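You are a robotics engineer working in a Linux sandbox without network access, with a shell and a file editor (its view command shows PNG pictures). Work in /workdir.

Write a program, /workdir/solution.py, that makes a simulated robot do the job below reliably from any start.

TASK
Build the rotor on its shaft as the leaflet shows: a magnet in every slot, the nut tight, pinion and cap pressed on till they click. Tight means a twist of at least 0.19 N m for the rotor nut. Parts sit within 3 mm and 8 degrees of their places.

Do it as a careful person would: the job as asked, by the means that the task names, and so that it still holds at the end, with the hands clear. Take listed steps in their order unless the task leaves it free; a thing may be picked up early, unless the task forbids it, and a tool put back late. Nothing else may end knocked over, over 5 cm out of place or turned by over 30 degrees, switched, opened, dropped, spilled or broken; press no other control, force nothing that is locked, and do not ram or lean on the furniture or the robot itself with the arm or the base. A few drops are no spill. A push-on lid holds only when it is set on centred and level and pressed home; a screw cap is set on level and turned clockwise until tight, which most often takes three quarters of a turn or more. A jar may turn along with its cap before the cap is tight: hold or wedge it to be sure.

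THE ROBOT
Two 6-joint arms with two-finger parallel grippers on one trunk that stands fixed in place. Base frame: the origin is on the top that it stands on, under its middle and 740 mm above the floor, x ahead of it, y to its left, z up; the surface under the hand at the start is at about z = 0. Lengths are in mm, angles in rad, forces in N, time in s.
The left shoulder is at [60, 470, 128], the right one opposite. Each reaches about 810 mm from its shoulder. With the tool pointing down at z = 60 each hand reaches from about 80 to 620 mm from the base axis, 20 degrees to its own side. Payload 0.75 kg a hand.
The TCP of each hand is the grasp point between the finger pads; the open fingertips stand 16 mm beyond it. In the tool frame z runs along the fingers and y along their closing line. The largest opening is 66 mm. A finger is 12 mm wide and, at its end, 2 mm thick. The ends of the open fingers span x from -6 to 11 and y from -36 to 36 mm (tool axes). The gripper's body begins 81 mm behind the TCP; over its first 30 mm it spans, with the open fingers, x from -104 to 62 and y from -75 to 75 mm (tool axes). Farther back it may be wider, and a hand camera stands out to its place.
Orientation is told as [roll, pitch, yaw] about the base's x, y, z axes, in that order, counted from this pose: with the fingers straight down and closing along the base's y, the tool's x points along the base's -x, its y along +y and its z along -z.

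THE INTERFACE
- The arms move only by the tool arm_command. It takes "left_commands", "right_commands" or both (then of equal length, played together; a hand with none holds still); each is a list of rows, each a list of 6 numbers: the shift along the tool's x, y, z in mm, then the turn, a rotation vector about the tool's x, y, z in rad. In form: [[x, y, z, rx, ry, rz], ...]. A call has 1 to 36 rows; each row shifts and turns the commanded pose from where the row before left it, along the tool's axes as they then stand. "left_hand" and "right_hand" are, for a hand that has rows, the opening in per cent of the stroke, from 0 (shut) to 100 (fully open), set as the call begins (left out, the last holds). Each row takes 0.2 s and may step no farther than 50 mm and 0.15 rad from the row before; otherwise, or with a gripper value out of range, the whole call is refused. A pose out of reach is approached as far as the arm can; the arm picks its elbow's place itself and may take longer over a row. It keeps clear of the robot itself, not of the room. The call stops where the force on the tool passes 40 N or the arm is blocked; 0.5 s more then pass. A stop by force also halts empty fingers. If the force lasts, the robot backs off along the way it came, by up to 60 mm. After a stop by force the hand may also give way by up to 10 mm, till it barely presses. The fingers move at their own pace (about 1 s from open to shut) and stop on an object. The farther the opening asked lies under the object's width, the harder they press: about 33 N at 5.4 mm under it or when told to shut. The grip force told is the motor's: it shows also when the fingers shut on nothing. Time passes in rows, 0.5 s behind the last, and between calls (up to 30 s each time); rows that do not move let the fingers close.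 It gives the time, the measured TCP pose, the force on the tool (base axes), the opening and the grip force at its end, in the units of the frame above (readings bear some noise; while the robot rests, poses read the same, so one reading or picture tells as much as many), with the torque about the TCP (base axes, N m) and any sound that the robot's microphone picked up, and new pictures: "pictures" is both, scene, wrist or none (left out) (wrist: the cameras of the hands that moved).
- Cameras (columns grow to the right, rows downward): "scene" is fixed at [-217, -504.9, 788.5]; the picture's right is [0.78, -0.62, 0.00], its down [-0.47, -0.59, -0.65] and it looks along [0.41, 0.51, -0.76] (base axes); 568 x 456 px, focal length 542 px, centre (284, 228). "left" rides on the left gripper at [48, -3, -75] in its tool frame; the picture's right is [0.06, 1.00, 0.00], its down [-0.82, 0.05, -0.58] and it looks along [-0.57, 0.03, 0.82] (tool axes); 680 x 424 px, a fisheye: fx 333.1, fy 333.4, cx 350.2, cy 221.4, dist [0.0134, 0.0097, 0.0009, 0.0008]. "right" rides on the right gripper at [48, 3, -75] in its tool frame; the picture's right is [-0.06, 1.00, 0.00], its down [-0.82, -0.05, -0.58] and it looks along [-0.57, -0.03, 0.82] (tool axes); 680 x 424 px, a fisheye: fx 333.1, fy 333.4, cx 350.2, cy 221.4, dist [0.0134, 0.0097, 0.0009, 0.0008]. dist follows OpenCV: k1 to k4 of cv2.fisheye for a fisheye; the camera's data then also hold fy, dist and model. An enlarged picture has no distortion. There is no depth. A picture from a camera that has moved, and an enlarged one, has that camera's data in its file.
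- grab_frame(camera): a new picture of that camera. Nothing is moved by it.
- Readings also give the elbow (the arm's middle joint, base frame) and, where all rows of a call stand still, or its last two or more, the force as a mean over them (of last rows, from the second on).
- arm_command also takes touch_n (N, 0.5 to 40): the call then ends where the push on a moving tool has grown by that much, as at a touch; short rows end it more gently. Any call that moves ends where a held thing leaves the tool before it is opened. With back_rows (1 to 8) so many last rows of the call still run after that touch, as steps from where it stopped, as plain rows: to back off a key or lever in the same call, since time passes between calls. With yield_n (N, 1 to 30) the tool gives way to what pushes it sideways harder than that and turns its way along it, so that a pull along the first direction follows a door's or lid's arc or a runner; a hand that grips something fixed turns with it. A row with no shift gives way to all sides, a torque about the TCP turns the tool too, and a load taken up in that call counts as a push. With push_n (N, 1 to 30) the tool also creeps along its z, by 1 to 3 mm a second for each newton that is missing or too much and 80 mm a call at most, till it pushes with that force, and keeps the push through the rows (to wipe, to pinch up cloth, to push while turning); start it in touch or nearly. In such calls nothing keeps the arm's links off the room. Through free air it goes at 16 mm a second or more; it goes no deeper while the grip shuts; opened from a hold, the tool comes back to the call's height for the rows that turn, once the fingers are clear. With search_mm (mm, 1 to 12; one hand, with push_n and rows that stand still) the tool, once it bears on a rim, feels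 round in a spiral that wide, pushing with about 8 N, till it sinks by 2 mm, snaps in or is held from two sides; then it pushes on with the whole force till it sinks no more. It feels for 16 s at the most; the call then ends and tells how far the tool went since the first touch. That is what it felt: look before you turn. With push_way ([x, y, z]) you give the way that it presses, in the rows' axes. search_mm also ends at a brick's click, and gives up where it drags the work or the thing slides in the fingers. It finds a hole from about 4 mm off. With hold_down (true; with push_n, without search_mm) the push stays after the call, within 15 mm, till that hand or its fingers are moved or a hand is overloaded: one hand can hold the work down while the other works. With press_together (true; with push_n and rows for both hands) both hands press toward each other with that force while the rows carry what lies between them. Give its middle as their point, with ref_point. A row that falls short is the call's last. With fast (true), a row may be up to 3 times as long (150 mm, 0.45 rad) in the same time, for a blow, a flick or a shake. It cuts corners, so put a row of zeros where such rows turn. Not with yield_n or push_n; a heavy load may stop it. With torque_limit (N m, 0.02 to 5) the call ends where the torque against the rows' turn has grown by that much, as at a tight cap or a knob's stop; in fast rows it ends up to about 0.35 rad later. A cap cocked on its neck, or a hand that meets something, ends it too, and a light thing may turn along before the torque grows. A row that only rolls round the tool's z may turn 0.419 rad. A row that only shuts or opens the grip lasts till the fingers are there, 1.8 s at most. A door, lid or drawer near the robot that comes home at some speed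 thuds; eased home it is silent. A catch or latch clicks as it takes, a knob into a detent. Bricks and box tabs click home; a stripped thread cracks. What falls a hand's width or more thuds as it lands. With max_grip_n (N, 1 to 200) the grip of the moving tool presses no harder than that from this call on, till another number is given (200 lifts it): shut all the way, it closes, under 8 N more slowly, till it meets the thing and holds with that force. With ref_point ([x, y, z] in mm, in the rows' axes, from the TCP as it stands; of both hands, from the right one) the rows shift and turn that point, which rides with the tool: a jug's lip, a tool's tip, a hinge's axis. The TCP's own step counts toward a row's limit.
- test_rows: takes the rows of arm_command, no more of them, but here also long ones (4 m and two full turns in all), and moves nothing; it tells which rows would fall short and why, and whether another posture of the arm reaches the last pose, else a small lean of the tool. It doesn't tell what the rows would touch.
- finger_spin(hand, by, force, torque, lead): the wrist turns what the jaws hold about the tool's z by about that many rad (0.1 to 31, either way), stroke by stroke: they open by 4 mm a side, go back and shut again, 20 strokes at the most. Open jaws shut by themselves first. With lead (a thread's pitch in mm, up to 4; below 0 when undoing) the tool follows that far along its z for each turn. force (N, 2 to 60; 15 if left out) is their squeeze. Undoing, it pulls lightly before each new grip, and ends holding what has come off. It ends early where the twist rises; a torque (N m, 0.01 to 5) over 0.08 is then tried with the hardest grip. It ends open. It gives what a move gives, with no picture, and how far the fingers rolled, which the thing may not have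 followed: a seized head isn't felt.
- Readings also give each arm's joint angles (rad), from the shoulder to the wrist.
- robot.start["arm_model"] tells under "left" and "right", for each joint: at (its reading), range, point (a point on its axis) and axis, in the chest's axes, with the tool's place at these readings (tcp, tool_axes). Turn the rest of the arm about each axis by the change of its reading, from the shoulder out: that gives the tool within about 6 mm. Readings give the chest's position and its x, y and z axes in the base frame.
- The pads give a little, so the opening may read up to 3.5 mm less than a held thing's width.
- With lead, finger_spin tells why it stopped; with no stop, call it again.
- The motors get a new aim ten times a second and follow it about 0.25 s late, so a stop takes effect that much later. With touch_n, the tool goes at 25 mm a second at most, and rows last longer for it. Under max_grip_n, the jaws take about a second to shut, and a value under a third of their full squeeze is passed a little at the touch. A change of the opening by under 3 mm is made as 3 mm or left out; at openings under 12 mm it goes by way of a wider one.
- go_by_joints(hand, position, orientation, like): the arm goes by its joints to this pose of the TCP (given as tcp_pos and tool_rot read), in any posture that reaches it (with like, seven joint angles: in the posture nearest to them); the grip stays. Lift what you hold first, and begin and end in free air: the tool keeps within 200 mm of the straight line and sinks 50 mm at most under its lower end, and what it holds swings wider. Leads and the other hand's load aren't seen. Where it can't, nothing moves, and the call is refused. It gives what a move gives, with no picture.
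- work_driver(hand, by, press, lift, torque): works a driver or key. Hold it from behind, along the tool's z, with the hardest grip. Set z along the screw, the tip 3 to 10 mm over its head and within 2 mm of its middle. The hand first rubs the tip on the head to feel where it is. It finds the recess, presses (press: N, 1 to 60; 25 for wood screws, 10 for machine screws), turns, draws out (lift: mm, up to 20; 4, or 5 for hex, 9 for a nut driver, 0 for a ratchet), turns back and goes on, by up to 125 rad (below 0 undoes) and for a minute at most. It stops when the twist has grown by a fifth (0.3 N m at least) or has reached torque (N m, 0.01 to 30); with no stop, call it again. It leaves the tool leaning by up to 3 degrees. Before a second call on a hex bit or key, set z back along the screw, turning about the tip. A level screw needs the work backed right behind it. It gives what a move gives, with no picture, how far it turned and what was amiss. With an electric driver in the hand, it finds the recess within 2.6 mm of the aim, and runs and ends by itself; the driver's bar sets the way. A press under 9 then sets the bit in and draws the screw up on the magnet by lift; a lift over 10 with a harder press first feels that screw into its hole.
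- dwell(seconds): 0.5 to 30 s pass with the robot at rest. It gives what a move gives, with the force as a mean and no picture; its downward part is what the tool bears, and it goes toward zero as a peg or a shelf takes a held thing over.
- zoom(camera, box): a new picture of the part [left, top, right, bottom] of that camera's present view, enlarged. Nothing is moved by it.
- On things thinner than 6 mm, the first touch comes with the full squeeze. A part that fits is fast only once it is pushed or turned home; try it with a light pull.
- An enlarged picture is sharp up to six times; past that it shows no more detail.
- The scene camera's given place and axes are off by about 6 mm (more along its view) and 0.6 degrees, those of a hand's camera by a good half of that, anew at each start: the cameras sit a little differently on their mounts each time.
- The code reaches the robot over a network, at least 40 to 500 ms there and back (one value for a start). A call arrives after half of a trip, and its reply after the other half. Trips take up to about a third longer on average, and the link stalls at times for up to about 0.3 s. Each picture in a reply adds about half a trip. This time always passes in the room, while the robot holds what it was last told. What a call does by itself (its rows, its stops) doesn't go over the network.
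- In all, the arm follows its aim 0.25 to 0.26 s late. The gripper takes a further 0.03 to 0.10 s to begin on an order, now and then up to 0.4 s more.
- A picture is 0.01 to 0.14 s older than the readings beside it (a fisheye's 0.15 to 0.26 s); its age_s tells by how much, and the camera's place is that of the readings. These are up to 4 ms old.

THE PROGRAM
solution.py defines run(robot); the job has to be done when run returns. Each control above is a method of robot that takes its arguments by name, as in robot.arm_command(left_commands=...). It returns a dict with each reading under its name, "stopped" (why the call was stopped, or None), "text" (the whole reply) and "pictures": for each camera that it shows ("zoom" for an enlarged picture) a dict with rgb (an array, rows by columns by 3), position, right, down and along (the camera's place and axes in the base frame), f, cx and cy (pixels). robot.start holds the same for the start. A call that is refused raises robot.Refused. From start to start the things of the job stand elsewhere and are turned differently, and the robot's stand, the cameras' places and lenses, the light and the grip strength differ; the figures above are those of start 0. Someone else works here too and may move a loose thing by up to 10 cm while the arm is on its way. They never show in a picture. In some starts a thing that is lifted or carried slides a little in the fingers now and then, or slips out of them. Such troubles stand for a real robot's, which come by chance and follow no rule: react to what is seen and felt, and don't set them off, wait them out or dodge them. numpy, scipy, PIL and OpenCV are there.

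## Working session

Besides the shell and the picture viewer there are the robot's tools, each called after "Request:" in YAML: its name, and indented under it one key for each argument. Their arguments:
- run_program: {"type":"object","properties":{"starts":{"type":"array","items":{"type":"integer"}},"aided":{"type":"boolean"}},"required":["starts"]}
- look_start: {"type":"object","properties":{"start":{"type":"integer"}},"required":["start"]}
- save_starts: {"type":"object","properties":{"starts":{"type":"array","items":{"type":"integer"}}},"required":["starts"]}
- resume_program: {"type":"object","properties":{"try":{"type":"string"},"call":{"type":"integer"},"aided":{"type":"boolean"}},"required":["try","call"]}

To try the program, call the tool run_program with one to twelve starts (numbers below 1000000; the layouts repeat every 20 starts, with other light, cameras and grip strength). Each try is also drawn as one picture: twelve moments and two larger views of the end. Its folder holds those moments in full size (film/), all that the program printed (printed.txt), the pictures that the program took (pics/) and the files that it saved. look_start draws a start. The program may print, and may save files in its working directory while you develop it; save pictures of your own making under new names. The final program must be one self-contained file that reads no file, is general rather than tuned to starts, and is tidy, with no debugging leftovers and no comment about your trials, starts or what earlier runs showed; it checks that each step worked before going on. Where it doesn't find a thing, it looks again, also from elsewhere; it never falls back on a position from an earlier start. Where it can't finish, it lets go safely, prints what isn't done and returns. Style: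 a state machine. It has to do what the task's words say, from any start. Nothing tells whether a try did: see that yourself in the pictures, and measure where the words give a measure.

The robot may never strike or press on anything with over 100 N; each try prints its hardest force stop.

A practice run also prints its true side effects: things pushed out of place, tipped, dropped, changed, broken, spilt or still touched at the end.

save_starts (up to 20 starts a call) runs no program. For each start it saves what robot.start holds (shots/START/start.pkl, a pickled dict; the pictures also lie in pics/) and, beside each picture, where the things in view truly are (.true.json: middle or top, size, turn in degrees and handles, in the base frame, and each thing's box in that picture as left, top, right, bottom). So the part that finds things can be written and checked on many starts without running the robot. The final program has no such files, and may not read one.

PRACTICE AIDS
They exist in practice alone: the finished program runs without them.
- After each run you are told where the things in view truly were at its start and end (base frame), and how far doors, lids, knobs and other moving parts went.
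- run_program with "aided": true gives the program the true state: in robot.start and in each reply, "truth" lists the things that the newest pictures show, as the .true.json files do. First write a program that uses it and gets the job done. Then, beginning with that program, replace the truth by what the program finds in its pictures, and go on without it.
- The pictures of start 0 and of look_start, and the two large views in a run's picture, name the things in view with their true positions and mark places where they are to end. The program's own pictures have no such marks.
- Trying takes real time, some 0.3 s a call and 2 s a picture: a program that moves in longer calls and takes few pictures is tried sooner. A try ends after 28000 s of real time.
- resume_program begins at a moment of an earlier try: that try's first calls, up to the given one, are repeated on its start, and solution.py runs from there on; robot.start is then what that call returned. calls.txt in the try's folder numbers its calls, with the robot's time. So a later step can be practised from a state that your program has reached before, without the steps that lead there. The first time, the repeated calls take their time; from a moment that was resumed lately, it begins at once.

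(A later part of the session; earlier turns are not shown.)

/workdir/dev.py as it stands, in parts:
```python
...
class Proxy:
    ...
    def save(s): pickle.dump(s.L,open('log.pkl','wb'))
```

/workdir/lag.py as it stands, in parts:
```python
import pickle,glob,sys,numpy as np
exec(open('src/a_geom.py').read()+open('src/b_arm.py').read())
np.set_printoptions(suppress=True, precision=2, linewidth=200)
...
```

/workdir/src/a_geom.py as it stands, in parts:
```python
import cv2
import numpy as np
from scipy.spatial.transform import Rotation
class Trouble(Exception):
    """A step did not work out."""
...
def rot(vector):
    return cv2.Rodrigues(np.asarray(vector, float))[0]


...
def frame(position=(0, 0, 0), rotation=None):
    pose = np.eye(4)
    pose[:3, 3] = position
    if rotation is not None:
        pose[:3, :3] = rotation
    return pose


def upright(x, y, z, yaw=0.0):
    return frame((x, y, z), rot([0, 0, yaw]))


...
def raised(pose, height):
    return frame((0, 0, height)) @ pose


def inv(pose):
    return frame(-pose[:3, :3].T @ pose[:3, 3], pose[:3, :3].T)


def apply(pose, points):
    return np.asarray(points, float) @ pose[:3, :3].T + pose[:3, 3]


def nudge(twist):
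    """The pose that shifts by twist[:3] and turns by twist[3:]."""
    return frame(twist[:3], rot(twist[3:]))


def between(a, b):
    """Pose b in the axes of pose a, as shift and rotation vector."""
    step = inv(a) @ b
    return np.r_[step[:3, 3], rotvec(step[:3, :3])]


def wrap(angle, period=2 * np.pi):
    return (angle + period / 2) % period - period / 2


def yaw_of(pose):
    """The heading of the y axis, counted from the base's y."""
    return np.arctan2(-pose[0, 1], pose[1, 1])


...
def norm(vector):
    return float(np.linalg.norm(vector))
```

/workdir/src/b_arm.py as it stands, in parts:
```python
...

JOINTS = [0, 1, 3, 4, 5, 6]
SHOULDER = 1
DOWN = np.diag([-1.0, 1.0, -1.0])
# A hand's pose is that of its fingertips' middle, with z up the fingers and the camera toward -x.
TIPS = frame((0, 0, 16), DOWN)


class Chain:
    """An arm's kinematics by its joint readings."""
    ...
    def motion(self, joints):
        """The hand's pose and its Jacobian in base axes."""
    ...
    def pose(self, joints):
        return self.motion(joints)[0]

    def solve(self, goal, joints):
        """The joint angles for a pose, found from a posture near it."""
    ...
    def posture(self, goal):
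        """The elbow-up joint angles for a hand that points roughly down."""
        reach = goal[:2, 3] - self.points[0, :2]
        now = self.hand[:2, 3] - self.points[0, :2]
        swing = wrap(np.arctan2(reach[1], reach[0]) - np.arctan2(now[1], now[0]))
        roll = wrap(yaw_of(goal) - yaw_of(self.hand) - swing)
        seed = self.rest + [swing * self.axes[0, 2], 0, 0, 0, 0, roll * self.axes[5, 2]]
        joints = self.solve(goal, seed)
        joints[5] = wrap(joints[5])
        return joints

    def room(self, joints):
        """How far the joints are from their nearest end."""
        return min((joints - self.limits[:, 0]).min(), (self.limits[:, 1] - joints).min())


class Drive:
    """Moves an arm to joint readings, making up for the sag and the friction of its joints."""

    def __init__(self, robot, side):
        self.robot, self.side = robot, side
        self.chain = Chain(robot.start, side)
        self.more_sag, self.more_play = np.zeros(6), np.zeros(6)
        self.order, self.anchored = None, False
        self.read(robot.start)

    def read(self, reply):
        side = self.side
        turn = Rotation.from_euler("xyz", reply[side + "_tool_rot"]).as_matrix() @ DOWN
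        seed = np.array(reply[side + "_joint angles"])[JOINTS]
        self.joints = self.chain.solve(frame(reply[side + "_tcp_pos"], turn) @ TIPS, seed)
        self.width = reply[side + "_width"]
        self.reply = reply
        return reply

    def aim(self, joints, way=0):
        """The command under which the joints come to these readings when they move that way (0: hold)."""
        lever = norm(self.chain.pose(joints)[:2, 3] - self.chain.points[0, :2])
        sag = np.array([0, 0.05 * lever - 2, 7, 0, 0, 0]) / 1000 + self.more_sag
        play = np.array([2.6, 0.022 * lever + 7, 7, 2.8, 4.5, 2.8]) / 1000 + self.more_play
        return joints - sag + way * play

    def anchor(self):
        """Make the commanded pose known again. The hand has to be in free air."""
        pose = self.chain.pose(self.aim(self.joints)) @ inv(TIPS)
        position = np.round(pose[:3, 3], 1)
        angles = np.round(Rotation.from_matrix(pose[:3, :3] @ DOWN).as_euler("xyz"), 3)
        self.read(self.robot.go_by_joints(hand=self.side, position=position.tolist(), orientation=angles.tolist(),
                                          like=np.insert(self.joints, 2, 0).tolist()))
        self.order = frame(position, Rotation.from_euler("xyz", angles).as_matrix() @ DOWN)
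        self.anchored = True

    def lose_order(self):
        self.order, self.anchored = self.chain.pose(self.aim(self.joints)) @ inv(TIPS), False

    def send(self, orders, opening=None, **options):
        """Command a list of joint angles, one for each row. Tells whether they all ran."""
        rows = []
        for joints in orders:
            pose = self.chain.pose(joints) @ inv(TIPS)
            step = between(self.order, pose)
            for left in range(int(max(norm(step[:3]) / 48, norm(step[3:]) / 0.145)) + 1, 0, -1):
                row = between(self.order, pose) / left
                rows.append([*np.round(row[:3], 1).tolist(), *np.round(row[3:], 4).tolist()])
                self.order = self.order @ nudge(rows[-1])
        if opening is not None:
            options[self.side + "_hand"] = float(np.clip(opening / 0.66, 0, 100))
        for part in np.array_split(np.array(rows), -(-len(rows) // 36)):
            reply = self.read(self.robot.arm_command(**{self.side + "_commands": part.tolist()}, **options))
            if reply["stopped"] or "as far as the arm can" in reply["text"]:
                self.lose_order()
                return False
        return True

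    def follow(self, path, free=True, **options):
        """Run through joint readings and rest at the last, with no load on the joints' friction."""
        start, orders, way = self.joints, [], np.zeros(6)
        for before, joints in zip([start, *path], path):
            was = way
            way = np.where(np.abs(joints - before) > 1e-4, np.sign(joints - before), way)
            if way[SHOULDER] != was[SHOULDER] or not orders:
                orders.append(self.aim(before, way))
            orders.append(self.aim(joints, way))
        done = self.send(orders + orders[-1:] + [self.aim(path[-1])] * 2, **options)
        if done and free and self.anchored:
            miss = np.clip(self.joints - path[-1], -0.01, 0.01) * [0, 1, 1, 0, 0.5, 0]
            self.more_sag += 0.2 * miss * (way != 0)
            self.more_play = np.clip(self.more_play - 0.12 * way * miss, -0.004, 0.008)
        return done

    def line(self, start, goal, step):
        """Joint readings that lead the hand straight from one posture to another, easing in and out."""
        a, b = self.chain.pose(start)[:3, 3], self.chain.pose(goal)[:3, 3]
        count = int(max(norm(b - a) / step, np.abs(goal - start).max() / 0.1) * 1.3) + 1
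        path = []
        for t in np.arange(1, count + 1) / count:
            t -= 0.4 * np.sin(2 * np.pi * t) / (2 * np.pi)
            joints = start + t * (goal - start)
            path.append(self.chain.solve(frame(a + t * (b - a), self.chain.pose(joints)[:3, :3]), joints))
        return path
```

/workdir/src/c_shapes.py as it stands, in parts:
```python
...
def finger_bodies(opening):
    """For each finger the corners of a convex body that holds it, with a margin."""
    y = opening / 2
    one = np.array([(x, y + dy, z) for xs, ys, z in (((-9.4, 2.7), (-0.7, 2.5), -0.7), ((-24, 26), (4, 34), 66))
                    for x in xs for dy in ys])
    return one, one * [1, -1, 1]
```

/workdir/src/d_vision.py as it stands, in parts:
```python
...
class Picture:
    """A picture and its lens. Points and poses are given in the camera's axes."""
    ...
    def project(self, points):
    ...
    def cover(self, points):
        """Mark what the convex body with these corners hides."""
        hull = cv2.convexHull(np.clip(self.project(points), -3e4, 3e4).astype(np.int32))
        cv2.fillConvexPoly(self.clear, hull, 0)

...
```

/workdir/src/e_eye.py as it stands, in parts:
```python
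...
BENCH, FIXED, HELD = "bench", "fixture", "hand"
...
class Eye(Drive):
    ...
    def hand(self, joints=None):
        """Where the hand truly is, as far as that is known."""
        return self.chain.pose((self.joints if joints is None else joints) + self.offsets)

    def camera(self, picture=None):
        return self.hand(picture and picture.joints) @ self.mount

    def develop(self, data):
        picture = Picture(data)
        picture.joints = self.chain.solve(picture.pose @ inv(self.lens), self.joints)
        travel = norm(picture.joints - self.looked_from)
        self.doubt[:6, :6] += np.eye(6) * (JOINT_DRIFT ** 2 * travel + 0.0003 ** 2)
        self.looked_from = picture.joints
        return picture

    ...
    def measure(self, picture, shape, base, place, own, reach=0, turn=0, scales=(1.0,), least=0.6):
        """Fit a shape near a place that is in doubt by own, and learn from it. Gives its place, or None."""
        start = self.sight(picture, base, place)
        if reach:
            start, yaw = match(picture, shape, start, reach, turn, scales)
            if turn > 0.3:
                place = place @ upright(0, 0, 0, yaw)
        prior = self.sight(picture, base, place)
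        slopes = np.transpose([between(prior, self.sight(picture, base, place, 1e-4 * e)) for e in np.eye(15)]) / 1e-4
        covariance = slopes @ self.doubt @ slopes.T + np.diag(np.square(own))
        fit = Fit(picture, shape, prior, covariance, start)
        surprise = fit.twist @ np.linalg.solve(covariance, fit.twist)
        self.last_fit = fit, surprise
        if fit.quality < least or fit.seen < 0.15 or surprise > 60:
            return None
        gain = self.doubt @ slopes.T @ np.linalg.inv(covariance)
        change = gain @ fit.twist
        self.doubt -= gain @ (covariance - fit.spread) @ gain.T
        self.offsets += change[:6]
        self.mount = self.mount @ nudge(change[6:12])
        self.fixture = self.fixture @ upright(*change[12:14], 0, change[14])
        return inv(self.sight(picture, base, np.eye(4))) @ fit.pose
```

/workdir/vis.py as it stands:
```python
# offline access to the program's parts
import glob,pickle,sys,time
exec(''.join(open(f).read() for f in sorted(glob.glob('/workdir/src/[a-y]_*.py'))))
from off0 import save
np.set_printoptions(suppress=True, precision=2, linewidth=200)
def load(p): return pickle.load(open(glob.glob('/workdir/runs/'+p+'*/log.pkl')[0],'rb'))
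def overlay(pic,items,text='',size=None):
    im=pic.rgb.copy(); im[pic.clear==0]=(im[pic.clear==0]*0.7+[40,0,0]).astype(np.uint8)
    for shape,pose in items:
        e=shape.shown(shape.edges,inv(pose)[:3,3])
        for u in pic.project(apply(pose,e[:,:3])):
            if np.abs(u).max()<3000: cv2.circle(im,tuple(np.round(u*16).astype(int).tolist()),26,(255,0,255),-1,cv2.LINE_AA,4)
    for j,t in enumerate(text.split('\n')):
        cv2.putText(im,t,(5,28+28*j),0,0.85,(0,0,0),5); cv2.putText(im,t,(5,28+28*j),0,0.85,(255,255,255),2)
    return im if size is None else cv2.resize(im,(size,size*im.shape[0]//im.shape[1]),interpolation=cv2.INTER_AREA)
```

```bash
cd /workdir; cat /tmp/t5.py; cat /tmp/t7.py; cat solution.py | tail -80
```

```text
import sys; sys.path.insert(0,'/workdir')
from vis import *
XS,YS=np.arange(-70,420,1.0),np.arange(-420,420,1.0)
def mask(e,p,w):
    for b in finger_bodies(w): p.cover(apply(inv(e.mount),b))
def calibrated(f):
    L=pickle.load(open(f,'rb'))
    class R: start=L[0][2]
    for side in('left','right'):
        e=Eye(R,side); P=[];Z=[]
        for i,(n,k,r) in enumerate(L):
            if side+'_width' in r and n!='grab_frame': e.read(r)
            if k.get('camera')==side:
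                p=e.develop(list(r['pictures'].values())[0]); p.w=e.width; (Z if n=='zoom' else P).append(p)
        if len(Z)<2: continue
        r=e.measure(Z[1],fingers(66),HELD,np.eye(4),[.05]*3+[1e-3]*3,9,0,(.93,.965,1,1.035,1.07)); q0=e.last_fit[0].quality
        for p in P: mask(e,p,66); cv2.circle(p.clear,(350,221),480,0,220)
        im,seen=P[3].flatten(inv(e.camera(P[3])),XS,YS); blue=(im[...,2]>1.15*im[...,1])&(im[...,2]>1.4*im[...,0])&seen
        sc=cv2.blur(blue.astype(np.float32),(90,90)); y,x=np.unravel_index(sc.argmax(),sc.shape); e.fixture=upright(XS[x],YS[y],0,np.pi)
        Q=[]
        for j,p in enumerate(Z[1::-1]):
            mask(e,p,66); e.doubt[:6,:6]+=np.eye(6)*.004**2*j
            if j==0:
                st,yaw=match(p,FIXTURE,e.sight(p,FIXED,np.eye(4)),25,1,(0.92,.96,1,1.04,1.08)); w=e.camera(p)@st; e.fixture=upright(w[0,3],w[1,3],0,yaw_of(w))
            r=e.measure(p,FIXTURE,FIXED,np.eye(4),[.02]*3+[2e-4]*3,15,0.1,(0.92,.96,1,1.04,1.08)); Q+=[e.last_fit[0].quality,e.last_fit[1]]
        yield e,P[:3],[q0]+Q
if __name__=='__main__':
  ims=[]
  for f in sorted(glob.glob('runs/011*/log.pkl')):
    for e,P,Q in calibrated(f):
        print(f[14:16],e.side[0],np.array(Q),e.fixture[:2,3],np.degrees(yaw_of(e.fixture)).round(1),(e.offsets*1e3).round(0))
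        if len(ims)<6:
          for p in P:
            im,seen=p.flatten(inv(e.camera(p))@frame((0,0,10)),XS,YS); im=(im*(0.4+0.6*seen[...,None])).astype(np.uint8)
            ims.append(im[340:] if e.side=='left' else im[:500])
  save(ims,'/tmp/a.png',3)
import sys; sys.path.insert(0,'/tmp')
from t5 import *
from vis import XS,YS
ims=[]
for f in sorted(glob.glob('runs/011*/log.pkl')):
    for e,P,Q in calibrated(f):
        t=time.time(); m=BenchMap(e,P); im=np.ascontiguousarray(np.clip(m.image,0,255).astype(np.uint8)); line=f[14:16]+e.side[0]
        for kind in (('ring','core','nut','bearing') if e.side=='left' else ('cap','block'))+('fixture',):
            F=m.find(kind,0.12); line+=' %s %s'%(kind[:3],[int(s*100) for p,s in F])
            for p,s in F:
                if s>0.3: c=(int(p[0]-XS[0]),int(p[1]-YS[0])); cv2.circle(im,c,3,(255,0,255),-1); cv2.putText(im,kind[:3]+'%d'%(s*100),(c[0]+10,c[1]-12),0,0.8,(255,255,255),2)
        if e.side=='right': T=m.tray(); line+=' tray %s %s %.1f'%(np.array(m.tray_size),T[:2,3],np.degrees(yaw_of(T)))
        print(line,'%.2f'%(time.time()-t)); ims.append(im[380:] if e.side=='left' else im[:480])
save(ims[:12],'/tmp/a.png',4,0.7)
        rows = []
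        for joints in orders:
            pose = self.chain.pose(joints)
            step = between(last, pose)
            count = int(max(norm(step[:3]) / 49, norm(step[3:]) / 0.147)) + 1
            for i in range(count):
                rows.append(between(last @ nudge(step * i / count), last @ nudge(step * (i + 1) / count)).tolist())
            last = pose
        if opening is not None:
            options[self.side + "_hand"] = float(np.clip(opening / 0.66, 0, 100))
        for i in range(0, len(rows), 36):
            reply = self.read(self.robot.arm_command(**{self.side + "_commands": rows[i:i + 36]}, **options))
            if reply["stopped"] or "as far as the arm can" in reply["text"]:
                self.order = None
                return False
        if self.order is not None:
            self.order = last
        return True

    def follow(self, path, free=True, **options):
        """Run through joint readings and rest at the last, with no load on the joints' friction."""
        start, orders, way = self.joints, [], np.zeros(6)
        for before, joints in zip([start, *path], path):
            moving = np.abs(joints - before) > 1e-4
            turned = moving & (np.sign(joints - before) != way)
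            way = np.where(moving, np.sign(joints - before), way)
            if turned[SHOULDER] or not orders:
                orders.append(before - self.sag + way * self.play)
            orders.append(joints - self.sag + way * self.play)
        done = self.send(orders + orders[-1:] * 2 + [path[-1] - self.sag], **options)
        if done and free:
            miss = np.clip(self.joints - path[-1], -0.02, 0.02)
            small = np.abs(path[-1] - start) < 0.02
            self.sag += np.where(small, 0.4, 0.8) * miss * (way != 0)
            self.play = np.clip(self.play - 0.4 * small * way * miss, 0.001, 0.03)
        return done

    def line(self, start, goal, step):
        """Joint readings that lead the tool straight from one posture to another, easing in and out."""
        a, b = self.chain.pose(start)[:3, 3], self.chain.pose(goal)[:3, 3]
        count = int(max(norm(b - a) / step, np.abs(goal - start).max() / 0.1) * 1.3) + 1
        path = []
        for t in np.arange(1, count + 1) / count:
            t -= 0.5 * np.sin(2 * np.pi * t) / (2 * np.pi)
            joints = start + t * (goal - start)
            path.append(self.chain.solve(frame(a + t * (b - a), self.chain.pose(joints)[:3, :3]), joints))
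        return path


def run(robot):
    import sys; sys.path.insert(0,'/workdir')
    from dev import Proxy
    so=sys.stdout; sys.stdout=open('out.txt','w')
    robot=Proxy(robot)
    try:
        d=Drive(robot,'right'); d.anchor()
        def go(d,*poses,**k):
            path=[];q=d.joints
            for p in poses:
                g=d.chain.posture(p); path+=d.line(q,g,35); q=g
            ok=d.follow(path,free=False,**k)
        way=np.array([1,1,1,1,-1,1.])
        def gbj(c):
            pose=d.chain.pose(c); d.read(robot.go_by_joints(hand='right',position=pose[:3,3].tolist(),orientation=Rotation.from_matrix(pose[:3,:3]@DOWN).as_euler('xyz').tolist(),like=np.insert(c,2,0).tolist())); d.order=pose
        for mode in ('gbj','row','row10','row4x','back','zeros'):
            go(d,hanging(170,-120,200,0))
            c=d.joints+0.03*way; gbj(c); R=[]
            for i in range(10):
                st=0.02 if mode=='row4x' else 0.005
                if mode=='gbj': c=c+st*way; gbj(c)
                elif mode in('row','row4x'): c=c+st*way*(0.7 if mode=='row4x' else 1); d.send([c,c,c])
                elif mode=='row10': d.send([c+st*way*k/10 for k in range(1,11)]+[c+st*way]*2); c=c+st*way
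                elif mode=='back': c=c+st*way; d.send([c-0.04*way,c,c,c])
                elif mode=='zeros': c=c+st*way; d.send([c]*12)
                R.append(d.joints-c)
            R=np.array(R); J=d.chain.motion(c)[1]; E=(R-R.mean(0))@J.T
            print(mode,'mean',(R.mean(0)*1e3).round(0),'sd',(R.std(0)*1e3).round(1),'dsd',(np.diff(R,axis=0).std(0)*1e3).round(1))
            print(E[:,:3].T.round(1))
    finally:
        robot.save(); sys.stdout.close(); sys.stdout=so
```

View /workdir/start0/pics/000_scene.png

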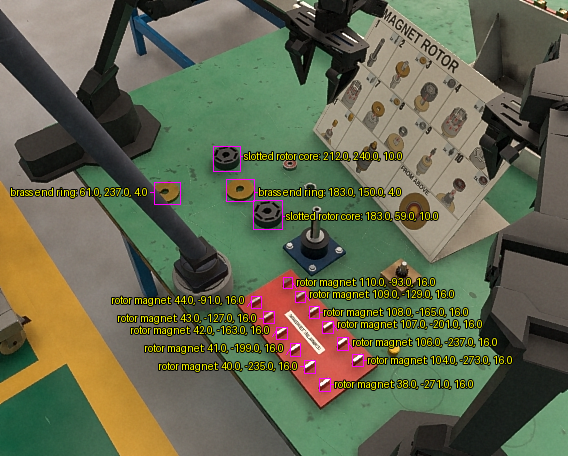

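```bash
cd /workdir && df -h . | tail -1; ls runs/011_start22 runs/011_start22/pics | head -50; head -12 runs/011_start22/calls.txt | cut -c1-200; cat > /tmp/t1.py <<'E'
import sys; sys.path.insert(0,'/workdir')
from vis import *
L=load('011_start22'); s=L[0][2]
c=Chain(s,'left'); print(c.points,c.rest,c.limits.T,c.hand[:3,3]); print(c.axes)
print(np.linalg.norm(np.diff(c.points,axis=0),axis=1), norm(c.points[4]-c.points[2]), norm(c.hand[:3,3]-c.points[4]))
for r,z in((550,120),(550,140),(550,155),(527,160),(450,120),(200,2),(140,2)):
    try:
        q=c.posture(upright(60,470-r,z,-np.pi/2)); print(r,z,q)
    except Trouble: print(r,z,'no')
for n,k,r in L[1:4]: print(n,list(r.keys())); print(r['text'][:900])
import json
t=json.load(open(glob.glob('shots/0/pics/*scene.true.json')[0])); print(str(t)[:900])
# leaflet
P=Picture(pickle.load(open('shots/0/start.pkl','rb'))['pictures']['scene'])
def ray(u,v): d=P.pose[:3,:3]@np.r_[(np.array([u,v])-P.centre)/P.focal,1]; return d
o=P.pose[:3,3]; g=lambda u,v:o-ray(u,v)*o[2]/ray(u,v)[2]
a,b=g(443,263),g(312,130); print(a,b,norm(a-b), g(502,225)); e=(b-a)/norm(b-a); d=ray(381,8); t=(b-o)@e/(d@e); print('top',o+t*d)
E
python3 /tmp/t1.py
```

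```text
/dev/vda        252G  2.0G   80G   3% /
runs/011_start22:
calls.txt
film
film.png
log.pkl
out.txt
pics
printed.txt
solution.py

runs/011_start22/pics:
000_left.json
000_left.png
000_right.json
000_right.png
000_scene.json
000_scene.png
008_left.json
008_left.png
011_left.json
011_left.png
013_left.json
013_left.png
014_zoom.json
014_zoom.png
017_left.json
017_left.png
018_zoom.json
018_zoom.png
020_zoom.json
020_zoom.png
024_right.json
024_right.png
027_right.json
027_right.png
029_right.json
029_right.png
030_zoom.json
030_zoom.png
033_right.json
033_right.png
034_zoom.json
034_zoom.png
036_zoom.json
036_zoom.png
1 0.9 s go_by_joints
2 8.7 s arm_command
3 9.8 s go_by_joints
4 17.4 s arm_command
5 20.7 s arm_command
6 21.2 s grab_frame
7 24.1 s arm_command
8 24.5 s grab_frame
9 27.9 s arm_command
10 28.3 s grab_frame
11 28.9 s zoom
12 35.1 s arm_command
[[ 59.81 470.02  80.  ]
 [ 59.81 470.02 128.  ]
 [168.07 327.27 375.9 ]
 [284.13 174.11 431.2 ]
 [342.26  97.54 458.8 ]
 [341.36  98.74 354.1 ]] [ 0.92  0.43  0.86 -0.    1.86  0.92] [[-3.05 -1.82  0.03 -3.05 -1.83 -3.05]
 [ 3.05  1.22  3.11  3.05  2.2   3.05]] [340.54 100.02 243.1 ]
[[ 0.    0.   -1.  ]
 [ 0.8   0.6   0.  ]
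 [ 0.8   0.6   0.  ]
 [-0.58  0.77 -0.28]
 [ 0.8   0.6   0.  ]
 [ 0.01 -0.01  1.  ]]
[ 48.   305.87 199.96 100.02 104.71] 299.98545514577205 215.71964978053853
550 120 [ 1.57  0.77  0.68  0.    1.69 -0.  ]
550 140 [ 1.57  0.8   0.57  0.    1.78 -0.  ]
550 155 [ 1.57  0.84  0.44  0.    1.86 -0.  ]
527 160 [ 1.57  0.66  0.75  0.    1.73 -0.  ]
450 120 [ 1.57  0.34  1.42  0.    1.38 -0.  ]
200 2 [ 1.57 -0.22  2.6  -0.    0.77 -0.  ]
140 2 [ 1.57 -0.45  2.78 -0.    0.81 -0.  ]
go_by_joints ['stopped', 'text', 'clock', 'left_tcp_pos', 'left_tool_rot', 'left_wrist_force', 'left_ft_torque', 'left_width', 'left_gripper_force', 'left_joint angles', 'left_elbow', 'right_tcp_pos', 'right_tool_rot', 'right_wrist_force', 'right_ft_torque', 'right_width', 'right_gripper_force', 'right_joint angles', 'right_elbow', 'chest position', 'chest axes', 'pictures']
clock: 0.9
left_tcp_pos: [340.5, 100.1, 259.8]
left_tool_rot: [0.014, 0.009, 0.002]
left_wrist_force: [2.1, -1.5, 2.2]
left_ft_torque: [0.2, 0.21, -0.05]
left_width: 66.0
left_gripper_force: 0.0
left_joint angles: [0.923, 0.429, 0.0, 0.859, -0.002, 1.869, 0.923]
left_elbow: [168.1, 327.1, 376.0]
right_tcp_pos: [302.9, -183.8, 299.1]
right_tool_rot: [-0.007, 0.009, 0.003]
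right_wrist_force: [-5.0, -4.8, -6.1]
right_ft_torque: [0.2, -0.2, -0.03]
right_width: 66.0
right_gripper_force: 0.0
right_joint angles: [0.866, 0.094, 0.0, 1.213, 0.002, 1.845, 0.862]
right_elbow: [117.0, -403.0, 421.0]
chest position: [-0.0, 0.0, 128.0]
chest axes: [[1.0, 0.0, 0.0], [0.0, 1.0, 0.0], [0.0, 0.0, 1.0]]
arm_command ['stopped', 'text', 'clock', 'left_tcp_pos', 'left_tool_rot', 'left_wrist_force', 'left_ft_torque', 'left_width', 'left_gripper_force', 'left_joint angles', 'left_elbow', 'right_tcp_pos', 'right_tool_rot', 'right_wrist_force', 'right_ft_torque', 'right_width', 'right_gripper_force', 'right_joint angles', 'right_elbow', "left joints allow a turn about the tool's z of", 'chest position', 'chest axes', 'pictures']
clock: 8.7
left_tcp_pos: [228.3, 382.1, 283.2]
left_tool_rot: [0.014, -0.002, -1.566]
left_wrist_force: [3.9, -0.8, 6.2]
left_ft_torque: [0.17, 0.29, -0.01]
left_width: 66.0
left_gripper_force: 0.1
left_joint angles: [0.487, -0.546, 0.0, 1.89, -0.005, 1.785, -1.08]
left_elbow: [-32.9, 519.1, 415.1]
right_tcp_pos: [303.0, -183.8, 299.1]
right_tool_rot: [-0.007, 0.009, 0.003]
right_wrist_force: [-1.7, -0.4, -0.1]
right_ft_torque: [-0.01, -0.06, -0.01]
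right_width: 66.0
right_gripper_force: 0.1
right_joint angles: [0.866, 0.096, 0.0, 1.213, 0.003, 1.845, 0.862]
right_elbow: [117.0, -403.0, 421.0]
left joints allow a turn about the tool's z of: [1.92, -4.014]
chest position: [-0.0, 0.0, 128.0]
chest axes: [[1.0, 0.0, 0.0], [0.0, 1.0, 0.0], [0.0, 0.0, 1.0]]
go_by_joints ['stopped', 'text', 'clock', 'left_tcp_pos', 'left_tool_rot', 'left_wrist_force', 'left_ft_torque', 'left_width', 'left_gripper_force', 'left_joint angles', 'left_elbow', 'right_tcp_pos', 'right_tool_rot', 'right_wrist_force', 'right_ft_torque', 'right_width', 'right_gripper_force', 'right_joint angles', 'right_elbow', 'chest position', 'chest axes', 'pictures']
clock: 9.8
left_tcp_pos: [228.2, 382.1, 282.9]
left_tool_rot: [0.014, -0.002, -1.566]
left_wrist_force: [2.4, -1.0, 5.8]
left_ft_torque: [0.13, 0.22, 0.02]
left_width: 66.0
left_gripper_force: 0.1
left_joint angles: [0.487, -0.546, 0.0, 1.892, -0.005, 1.784, -1.08]
left_elbow: [-32.9, 519.1, 415.1]
right_tcp_pos: [303.5, -183.8, 299.1]
right_tool_rot: [-0.007, 0.005, 0.003]
right_wrist_force: [5.0, 4.7, 5.1]
right_ft_torque: [-0.17, 0.22, -0.03]
right_width: 66.0
right_gripper_force: 0.1
right_joint angles: [0.866, 0.096, 0.0, 1.213, 0.0, 1.843, 0.862]
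right_elbow: [117.0, -403.0, 421.0]
chest position: [-0.0, 0.0, 128.0]
chest axes: [[1.0, 0.0, 0.0], [0.0, 1.0, 0.0], [0.0, 0.0, 1.0]]
{'time_s': 0.0, 'things': [{'name': 'brass end ring', 'centre': [183.0, 150.0, 4.0], 'size': [56.0, 56.0, 8.0], 'yaw': -164.0, 'tilt': 0, 'foot_top_z': [0.0, 8.0], 'box': [226, 179, 254, 201]}, {'name': 'brass end ring', 'centre': [61.0, 237.0, 4.0], 'size': [56.0, 56.0, 8.0], 'yaw': 163.0, 'tilt': 0, 'foot_top_z': [0.0, 8.0], 'box': [154, 182, 180, 204]}, {'name': 'slotted rotor core', 'centre': [183.0, 59.0, 10.0], 'size': [56.0, 56.0, 20.0], 'yaw': 154.0, 'tilt': 0, 'foot_top_z': [0.0, 20.0], 'box': [253, 200, 282, 229]}, {'name': 'slotted rotor core', 'centre': [212.0, 240.0, 10.0], 'size': [56.0, 56.0, 20.0], 'yaw': -141.0, 'tilt': 0, 'foot_top_z': [0.0, 20.0], 'box': [213, 146, 240, 171]}, {'name': 'rotor magnet', 'centre': [44.0, -91.0, 16.0], 'size': [5.0, 18.0, 20.0], 'yaw': -92.0, 'tilt': 0, 'foot_top_z': [6.0, 26.0], 'box': [251, 296, 261, 308]}, {'name': 'rotor magnet', 'cent
[ 377.21 -223.64    0.  ] [435.6  209.51   0.  ] 437.06936537951583 [ 536.17 -234.07    0.  ]
top [587.5  189.03 247.26]
```

```bash
cd /workdir && python3 - <<'E'
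import re
p='src/b_arm.py'; s=open(p).read()
s=s.replace('''JOINTS = [0, 1, 3, 4, 5, 6]
SHOULDER = 1
''','''JOINTS = [0, 1, 3, 4, 5, 6]
WAIST, SHOULDER, ELBOW, FOREARM, WRIST, ROLL = range(6)
''')
s=s.replace("        joints[5] = wrap(joints[5])\n","        joints[ROLL] = wrap(joints[ROLL])\n")
s=s.replace('''        """How far the joints are from their nearest end."""
        return min((joints - self.limits[:, 0]).min(), (self.limits[:, 1] - joints).min())
''','''        """How far the joints are from their nearest end, and the elbow from being too straight."""
        return min((joints - self.limits[:, 0]).min(), (self.limits[:, 1] - joints).min(), (joints[ELBOW] - 0.2) / 2)
''')
i=s.index('class Drive:')
s=s[:i]+'''class Drive:
    """Moves an arm to joint readings, making up for the sag and the friction of its joints."""

    def __init__(self, robot, side):
        self.robot, self.side = robot, side
        self.chain = Chain(robot.start, side)
        self.more_sag, self.more_play = np.zeros(6), np.zeros(6)
        self.weight = 0.0
        self.order = None
        self.read(robot.start)

    def read(self, reply):
        side = self.side
        turn = Rotation.from_euler("xyz", reply[side + "_tool_rot"]).as_matrix() @ DOWN
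        seed = np.array(reply[side + "_joint angles"])[JOINTS]
        self.joints = self.chain.solve(frame(reply[side + "_tcp_pos"], turn) @ TIPS, seed)
        self.width = reply[side + "_width"]
        self.text = reply["text"]
        return reply

    def aim(self, joints, way=0):
        """The command under which the joints come to these readings when they move that way (0: hold)."""
        pose, jacobian = self.chain.motion(joints)
        lever = norm(pose[:2, 3] - self.chain.points[0, :2])
        sag = np.array([0, 0.05 * lever - 2, 7, 0, 0, 0]) / 1000 - self.weight * jacobian[2] * SOFTNESS
        play = np.array([2.6, 0.022 * lever + 7, 7, 2.8, 4.5, 2.8]) / 1000
        return joints - sag - self.more_sag + way * (play + self.more_play)

    def anchor(self):
        """Command the posture that the arm has: that takes any load off it and makes the command known."""
        pose = self.chain.pose(self.aim(self.joints)) @ inv(TIPS)
        position = np.round(pose[:3, 3], 1)
        angles = np.round(Rotation.from_matrix(pose[:3, :3] @ DOWN).as_euler("xyz"), 3)
        self.order = frame(position, Rotation.from_euler("xyz", angles).as_matrix() @ DOWN)
        with suppress(self.robot.Refused):
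            self.read(self.robot.go_by_joints(hand=self.side, position=position.tolist(), orientation=angles.tolist(),
                                              like=np.insert(self.joints, 2, 0).tolist()))

    def command(self, rows, opening=None, **options):
        """Run rows. Tells whether they all ran."""
        if opening is not None:
            options[self.side + "_hand"] = float(np.clip(opening / 0.66, 0, 100))
        reply = self.read(self.robot.arm_command(**{self.side + "_commands": rows}, **options))
        done = not reply["stopped"] and "as far as the arm can" not in reply["text"]
        if not done or "push_n" in options:
            self.order = None
        return done

    def send(self, orders, **options):
        """Command a list of joint angles, one for each row."""
        if self.order is None:
            self.anchor()
        rows = []
        for joints in orders:
            pose = self.chain.pose(joints) @ inv(TIPS)
            step = between(self.order, pose)
            for left in range(int(max(norm(step[:3]) / 48, norm(step[3:]) / 0.145)) + 1, 0, -1):
                row = between(self.order, pose) / left
                rows.append([*np.round(row[:3], 1).tolist(), *np.round(row[3:], 4).tolist()])
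                self.order = self.order @ nudge(rows[-1])
        return all(self.command(part.tolist(), **options) for part in np.array_split(rows, -(-len(rows) // 36)))

    def follow(self, path, free=True, **options):
        """Run through joint readings and rest at the last, with no load on the joints' friction."""
        orders, way = [], np.zeros(6)
        for before, joints in zip([self.joints, *path], path):
            was = way
            way = np.where(np.abs(joints - before) > 1e-4, np.sign(joints - before), way)
            if way[SHOULDER] != was[SHOULDER] or not orders:
                orders.append(self.aim(before, way))
            orders.append(self.aim(joints, way))
        done = self.send(orders + orders[-1:] + [self.aim(path[-1])] * 2, **options)
        if done and free:
            miss = np.clip(self.joints - path[-1], -0.01, 0.01) * [0, 1, 1, 0, 0.5, 0]
            self.more_sag += 0.2 * miss * (way != 0)
            self.more_play = np.clip(self.more_play - 0.12 * way * miss, -0.004, 0.008)
        return done

    def settle(self, goal, tolerance, height=1.5):
        """Correct the joints, group by group, till the hand is within tolerance sideways and height up or down."""
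        jacobian = self.chain.motion(goal)[1]
        sideways = jacobian - np.outer(jacobian[:, SHOULDER], jacobian[2] / jacobian[2, SHOULDER])
        sideways *= np.array([1, 1, 0, 20, 20, 20])[:, None]
        for attempt in range(8):
            error, wanted, ease = goal - self.joints, self.joints.copy(), 1 + attempt / 6
            for group in ([WAIST, FOREARM], [ELBOW, WRIST], [ROLL]):
                if norm(sideways[:, group] @ error[group]) > tolerance * ease:
                    wanted[group] = goal[group]
            if abs(jacobian[2] @ (goal - wanted)) > height * ease:
                wanted[SHOULDER] = goal[SHOULDER]
            if (wanted == self.joints).all() or not self.follow([wanted]):
                return

    def dipped(self, joints, depth):
        """The posture in which the shoulder alone has taken the hand this much lower."""
        return joints - np.eye(6)[SHOULDER] * depth / self.chain.motion(joints)[1][2, SHOULDER]
'''
s=s.replace('''

class Drive:''','''
    def line(self, start, goal, step):
        """Joint angles that lead the hand straight from one posture to another, easing in and out."""
        a, b = self.pose(start)[:3, 3], self.pose(goal)[:3, 3]
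        count = int(max(norm(b - a) / step, np.abs((goal - start) * [1, 1, 1, 1, 1, 0.7]).max() / 0.1) * 1.3) + 1
        path = []
        for t in np.arange(1, count + 1) / count:
            t -= 0.4 * np.sin(2 * np.pi * t) / (2 * np.pi)
            joints = start + t * (goal - start)
            path.append(self.solve(frame(a + t * (b - a), self.pose(joints)[:3, :3]), joints))
        return path


class Drive:''')
s=s.replace('''TIPS = frame((0, 0, 16), DOWN)
''','''TIPS = frame((0, 0, 16), DOWN)
SOFTNESS = np.array([0, 5, 7, 0, 0, 0]) * 1e-6  # rad for each N mm
''')
open(p,'w').write(s)
p='src/a_geom.py'; s=open(p).read()
s=s.replace("import cv2\n","from contextlib import suppress\n\nimport cv2\n",1)
open(p,'w').write(s)

p='src/e_eye.py'; s=open(p).read()
s=s.replace('''        """Fit a shape near a place that is in doubt by own, and learn from it. Gives its place, or None."""
''','''        """Fit a shape near a place and learn from it. Gives its place, or None.

        own: by how much the place is in doubt, as shifts and turns in the base's axes;
        reach, turn and scales: how widely to search for it first.
        """
''')
s=s.replace('''        covariance = slopes @ self.doubt @ slopes.T + np.diag(np.square(own))
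''','''        own = np.kron(np.eye(2), place[:3, :3].T) * own
        covariance = slopes @ self.doubt @ slopes.T + own @ own.T
''')
open(p,'w').write(s)
E
cat > src/g_hand.py <<'E'


# ---------------------------------------------------------------- an arm that is told true poses

# The hand's body as boxes in its own axes: x from, x to, half width, height of the underside.
BODY = [(-62, -30, 25, 84), (-20, 20, 75, 86), (-30, 60, 45, 100), (60, 115, 25, 104)]
EXACT = [0.03] * 3 + [3e-4] * 3
SCALES = (0.92, 0.96, 1.0, 1.04, 1.08)


def clearance(hand, opening, posts):
    """The least distance of a hand from upright posts (x, y, radius, top)."""
    fingers = [(-8.4 - 0.2 * top, 1.7 + 0.3 * top, opening / 2 + 1.6 + 0.45 * top, foot)
               for foot, top in ((0, 8), (8, 20), (20, 45), (45, 70))]
    low, high, half, under = np.array(fingers + BODY, float).T[..., None]
    x, y = ((posts[:, :2] - hand[:2, 3]) @ rot([0, 0, yaw_of(hand)])[:2, :2]).T
    x = x - under * np.tan(between(upright(0, 0, 0, yaw_of(hand)), hand)[4])
    beside = np.hypot(np.maximum(np.maximum(low - x, x - high), 0), np.maximum(np.abs(y) - half, 0)) - posts[:, 2]
    return np.maximum(beside, hand[2, 3] + under - posts[:, 3]).min()


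def drum(pose, radius, foot, top):
    """The corners of an upright cylinder."""
    return apply(pose, np.vstack([arc(radius, z, count=24)[:, :3] for z in (foot, top)]))


class Arm(Eye):
    """Moves the hand to true poses, and looks."""

    def __init__(self, robot, side):
        super().__init__(robot, side)
        self.sign = 1 if side == "left" else -1
        self.shoulder = self.chain.points[0, :2]
        self.wide = Picture(robot.start["pictures"][side])
        self.hub = np.array([200.0, 150.0 * self.sign])

    def posture(self, pose):
        joints = self.chain.posture(pose) - self.offsets
        joints[ROLL] = wrap(joints[ROLL])
        if self.chain.room(joints) < 0:
            raise Trouble("a pose is out of reach")
        return joints

    def facing(self, x, y, z, roll=0.0):
        """The upright pose at a place in which the wrist has about this roll."""
        dx, dy = np.array([x, y]) - self.shoulder
        return upright(x, y, z, np.arctan2(dy, dx) + roll * np.sign(self.chain.axes[ROLL, 2]))

    def comfort(self, poses, opening, posts):
        """How much room the hand and the joints have in the tightest of these poses, up to 25."""
        try:
            rooms = [150 * self.chain.room(self.posture(pose)) for pose in poses]
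        except Trouble:
            return -np.inf
        return min(25, *rooms, *(clearance(pose, opening, posts) for pose in poses))

    def route(self, poses, step):
        path = [self.joints]
        for pose in poses:
            path += self.chain.line(path[-1], self.posture(pose), step)
        return path[1:]

    def move(self, path, **options):
        if not self.follow(path, **options):
            raise Trouble("the %s arm was stopped" % self.side)

    def go(self, *poses, step=30, **options):
        self.move(self.route(poses, step), **options)

    def travel(self, goal, height, posts, **options):
        """Go to a pose at a safe height: straight, or by way of the hub where the hand can turn freely."""
        now = self.hand()
        first, last = (raised(pose, max(height - pose[2, 3], 0)) for pose in (now, goal))
        level = max(height, min(first[2, 3], last[2, 3]))
        turn = [self.facing(*self.hub, level, joints[ROLL]) for joints in (self.joints, self.posture(goal))]
        best = (-np.inf, None)
        for middle in ([], turn):
            with suppress(Trouble):
                path = self.route([first] * (first[2, 3] > now[2, 3] + 2) + middle + [last], 30)
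                rooms = [clearance(self.hand(joints), self.width, posts) for joints in path]
                room = min(min(rooms) - min(rooms[0], rooms[-1], 25), -2)
                best = max(best, (room, path), key=lambda pair: pair[0])
        if best[1] is None:
            raise Trouble("there is no way to a pose")
        down = self.chain.line(best[1][-1], self.posture(goal), 20) if last[2, 3] > goal[2, 3] else []
        self.move(best[1] + down, **options)

    def park(self, height, posts):
        self.travel(upright(230, 380 * self.sign, 264, -self.sign * np.pi / 2), height, posts)

    def set_fingers(self, opening, **options):
        self.command([[0] * 6], opening, **options)

    def finish(self, picture):
        for body in finger_bodies(self.width):
            picture.cover(apply(inv(self.mount), body))
        return picture

    def look(self, points, fingers_too=False):
        """An enlarged picture that holds these points of the bench, as far as they are in view."""
        size = np.array(self.wide.rgb.shape[1::-1])
        pixels = np.clip(self.wide.project(apply(inv(self.camera()), points)), 0, size)
        side = int(np.clip(np.ptp(pixels, axis=0).max(), 114, size[1]))
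        corner = np.clip((pixels.min(0) + pixels.max(0) - side) / 2, 0, size - side).astype(int)
        reply = self.robot.zoom(camera=self.side, box=[*corner.tolist(), *(corner + side).tolist()])
        picture = self.develop(reply["pictures"]["zoom"])
        return picture if fingers_too else self.finish(picture)

    def glance(self):
        """The camera's whole view."""
        picture = self.finish(self.develop(self.robot.grab_frame(camera=self.side)["pictures"][self.side]))
        cv2.circle(picture.clear, tuple(picture.centre.astype(int).tolist()), 480, 0, 220)
        return picture

    def find_fingertips(self):
        shape = fingers(self.width)
        picture = self.look(apply(self.hand(), shape.edges[:, :3] * [2, 1.25, 1]), fingers_too=True)
        return self.measure(picture, shape, HELD, np.eye(4), [0.05] * 3 + [1e-3] * 3, 9, 0, SCALES) is not None
E
cat > /tmp/t1.py <<'E'
import sys; sys.path.insert(0,'/workdir')
from vis import *
import json
for s in (0,3,7):
    t=json.load(open(glob.glob('shots/%d/pics/*scene.true.json'%s)[0])); print([(x['centre'][:2],x['yaw']) for x in t['things'] if 'magnet' in x['name']])
L=load('011_start22'); Z=[Picture(r['pictures']['zoom']) for n,k,r in L if n=='zoom']
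L=load('011_start25'); Z+=[Picture(r['pictures']['zoom']) for n,k,r in L if n=='zoom']
save([cv2.resize(Z[i].rgb,(500,500)) for i in(1,4,7,10)],'/tmp/a.png',4)
E
python3 /tmp/t1.py
```

```text
[([44.0, -91.0], -92.0), ([43.0, -127.0], -92.0), ([42.0, -163.0], -92.0), ([41.0, -199.0], -92.0), ([40.0, -235.0], -92.0), ([38.0, -271.0], -92.0), ([110.0, -93.0], -92.0), ([109.0, -129.0], -92.0), ([108.0, -165.0], -92.0), ([107.0, -201.0], -92.0), ([106.0, -237.0], -92.0), ([104.0, -273.0], -92.0)]
[([23.0, -92.0], -93.0), ([21.0, -127.0], -93.0), ([19.0, -163.0], -93.0), ([17.0, -199.0], -93.0), ([15.0, -235.0], -93.0), ([13.0, -271.0], -93.0), ([89.0, -95.0], -93.0), ([87.0, -131.0], -93.0), ([85.0, -167.0], -93.0), ([83.0, -203.0], -93.0), ([81.0, -239.0], -93.0), ([79.0, -275.0], -93.0)]
[([21.0, -125.0], -79.0), ([28.0, -161.0], -79.0), ([35.0, -196.0], -79.0), ([41.0, -231.0], -79.0), ([48.0, -267.0], -79.0), ([55.0, -302.0], -79.0), ([86.0, -113.0], -79.0), ([93.0, -148.0], -79.0), ([99.0, -184.0], -79.0), ([106.0, -219.0], -79.0), ([113.0, -254.0], -79.0), ([120.0, -290.0], -79.0)]
```

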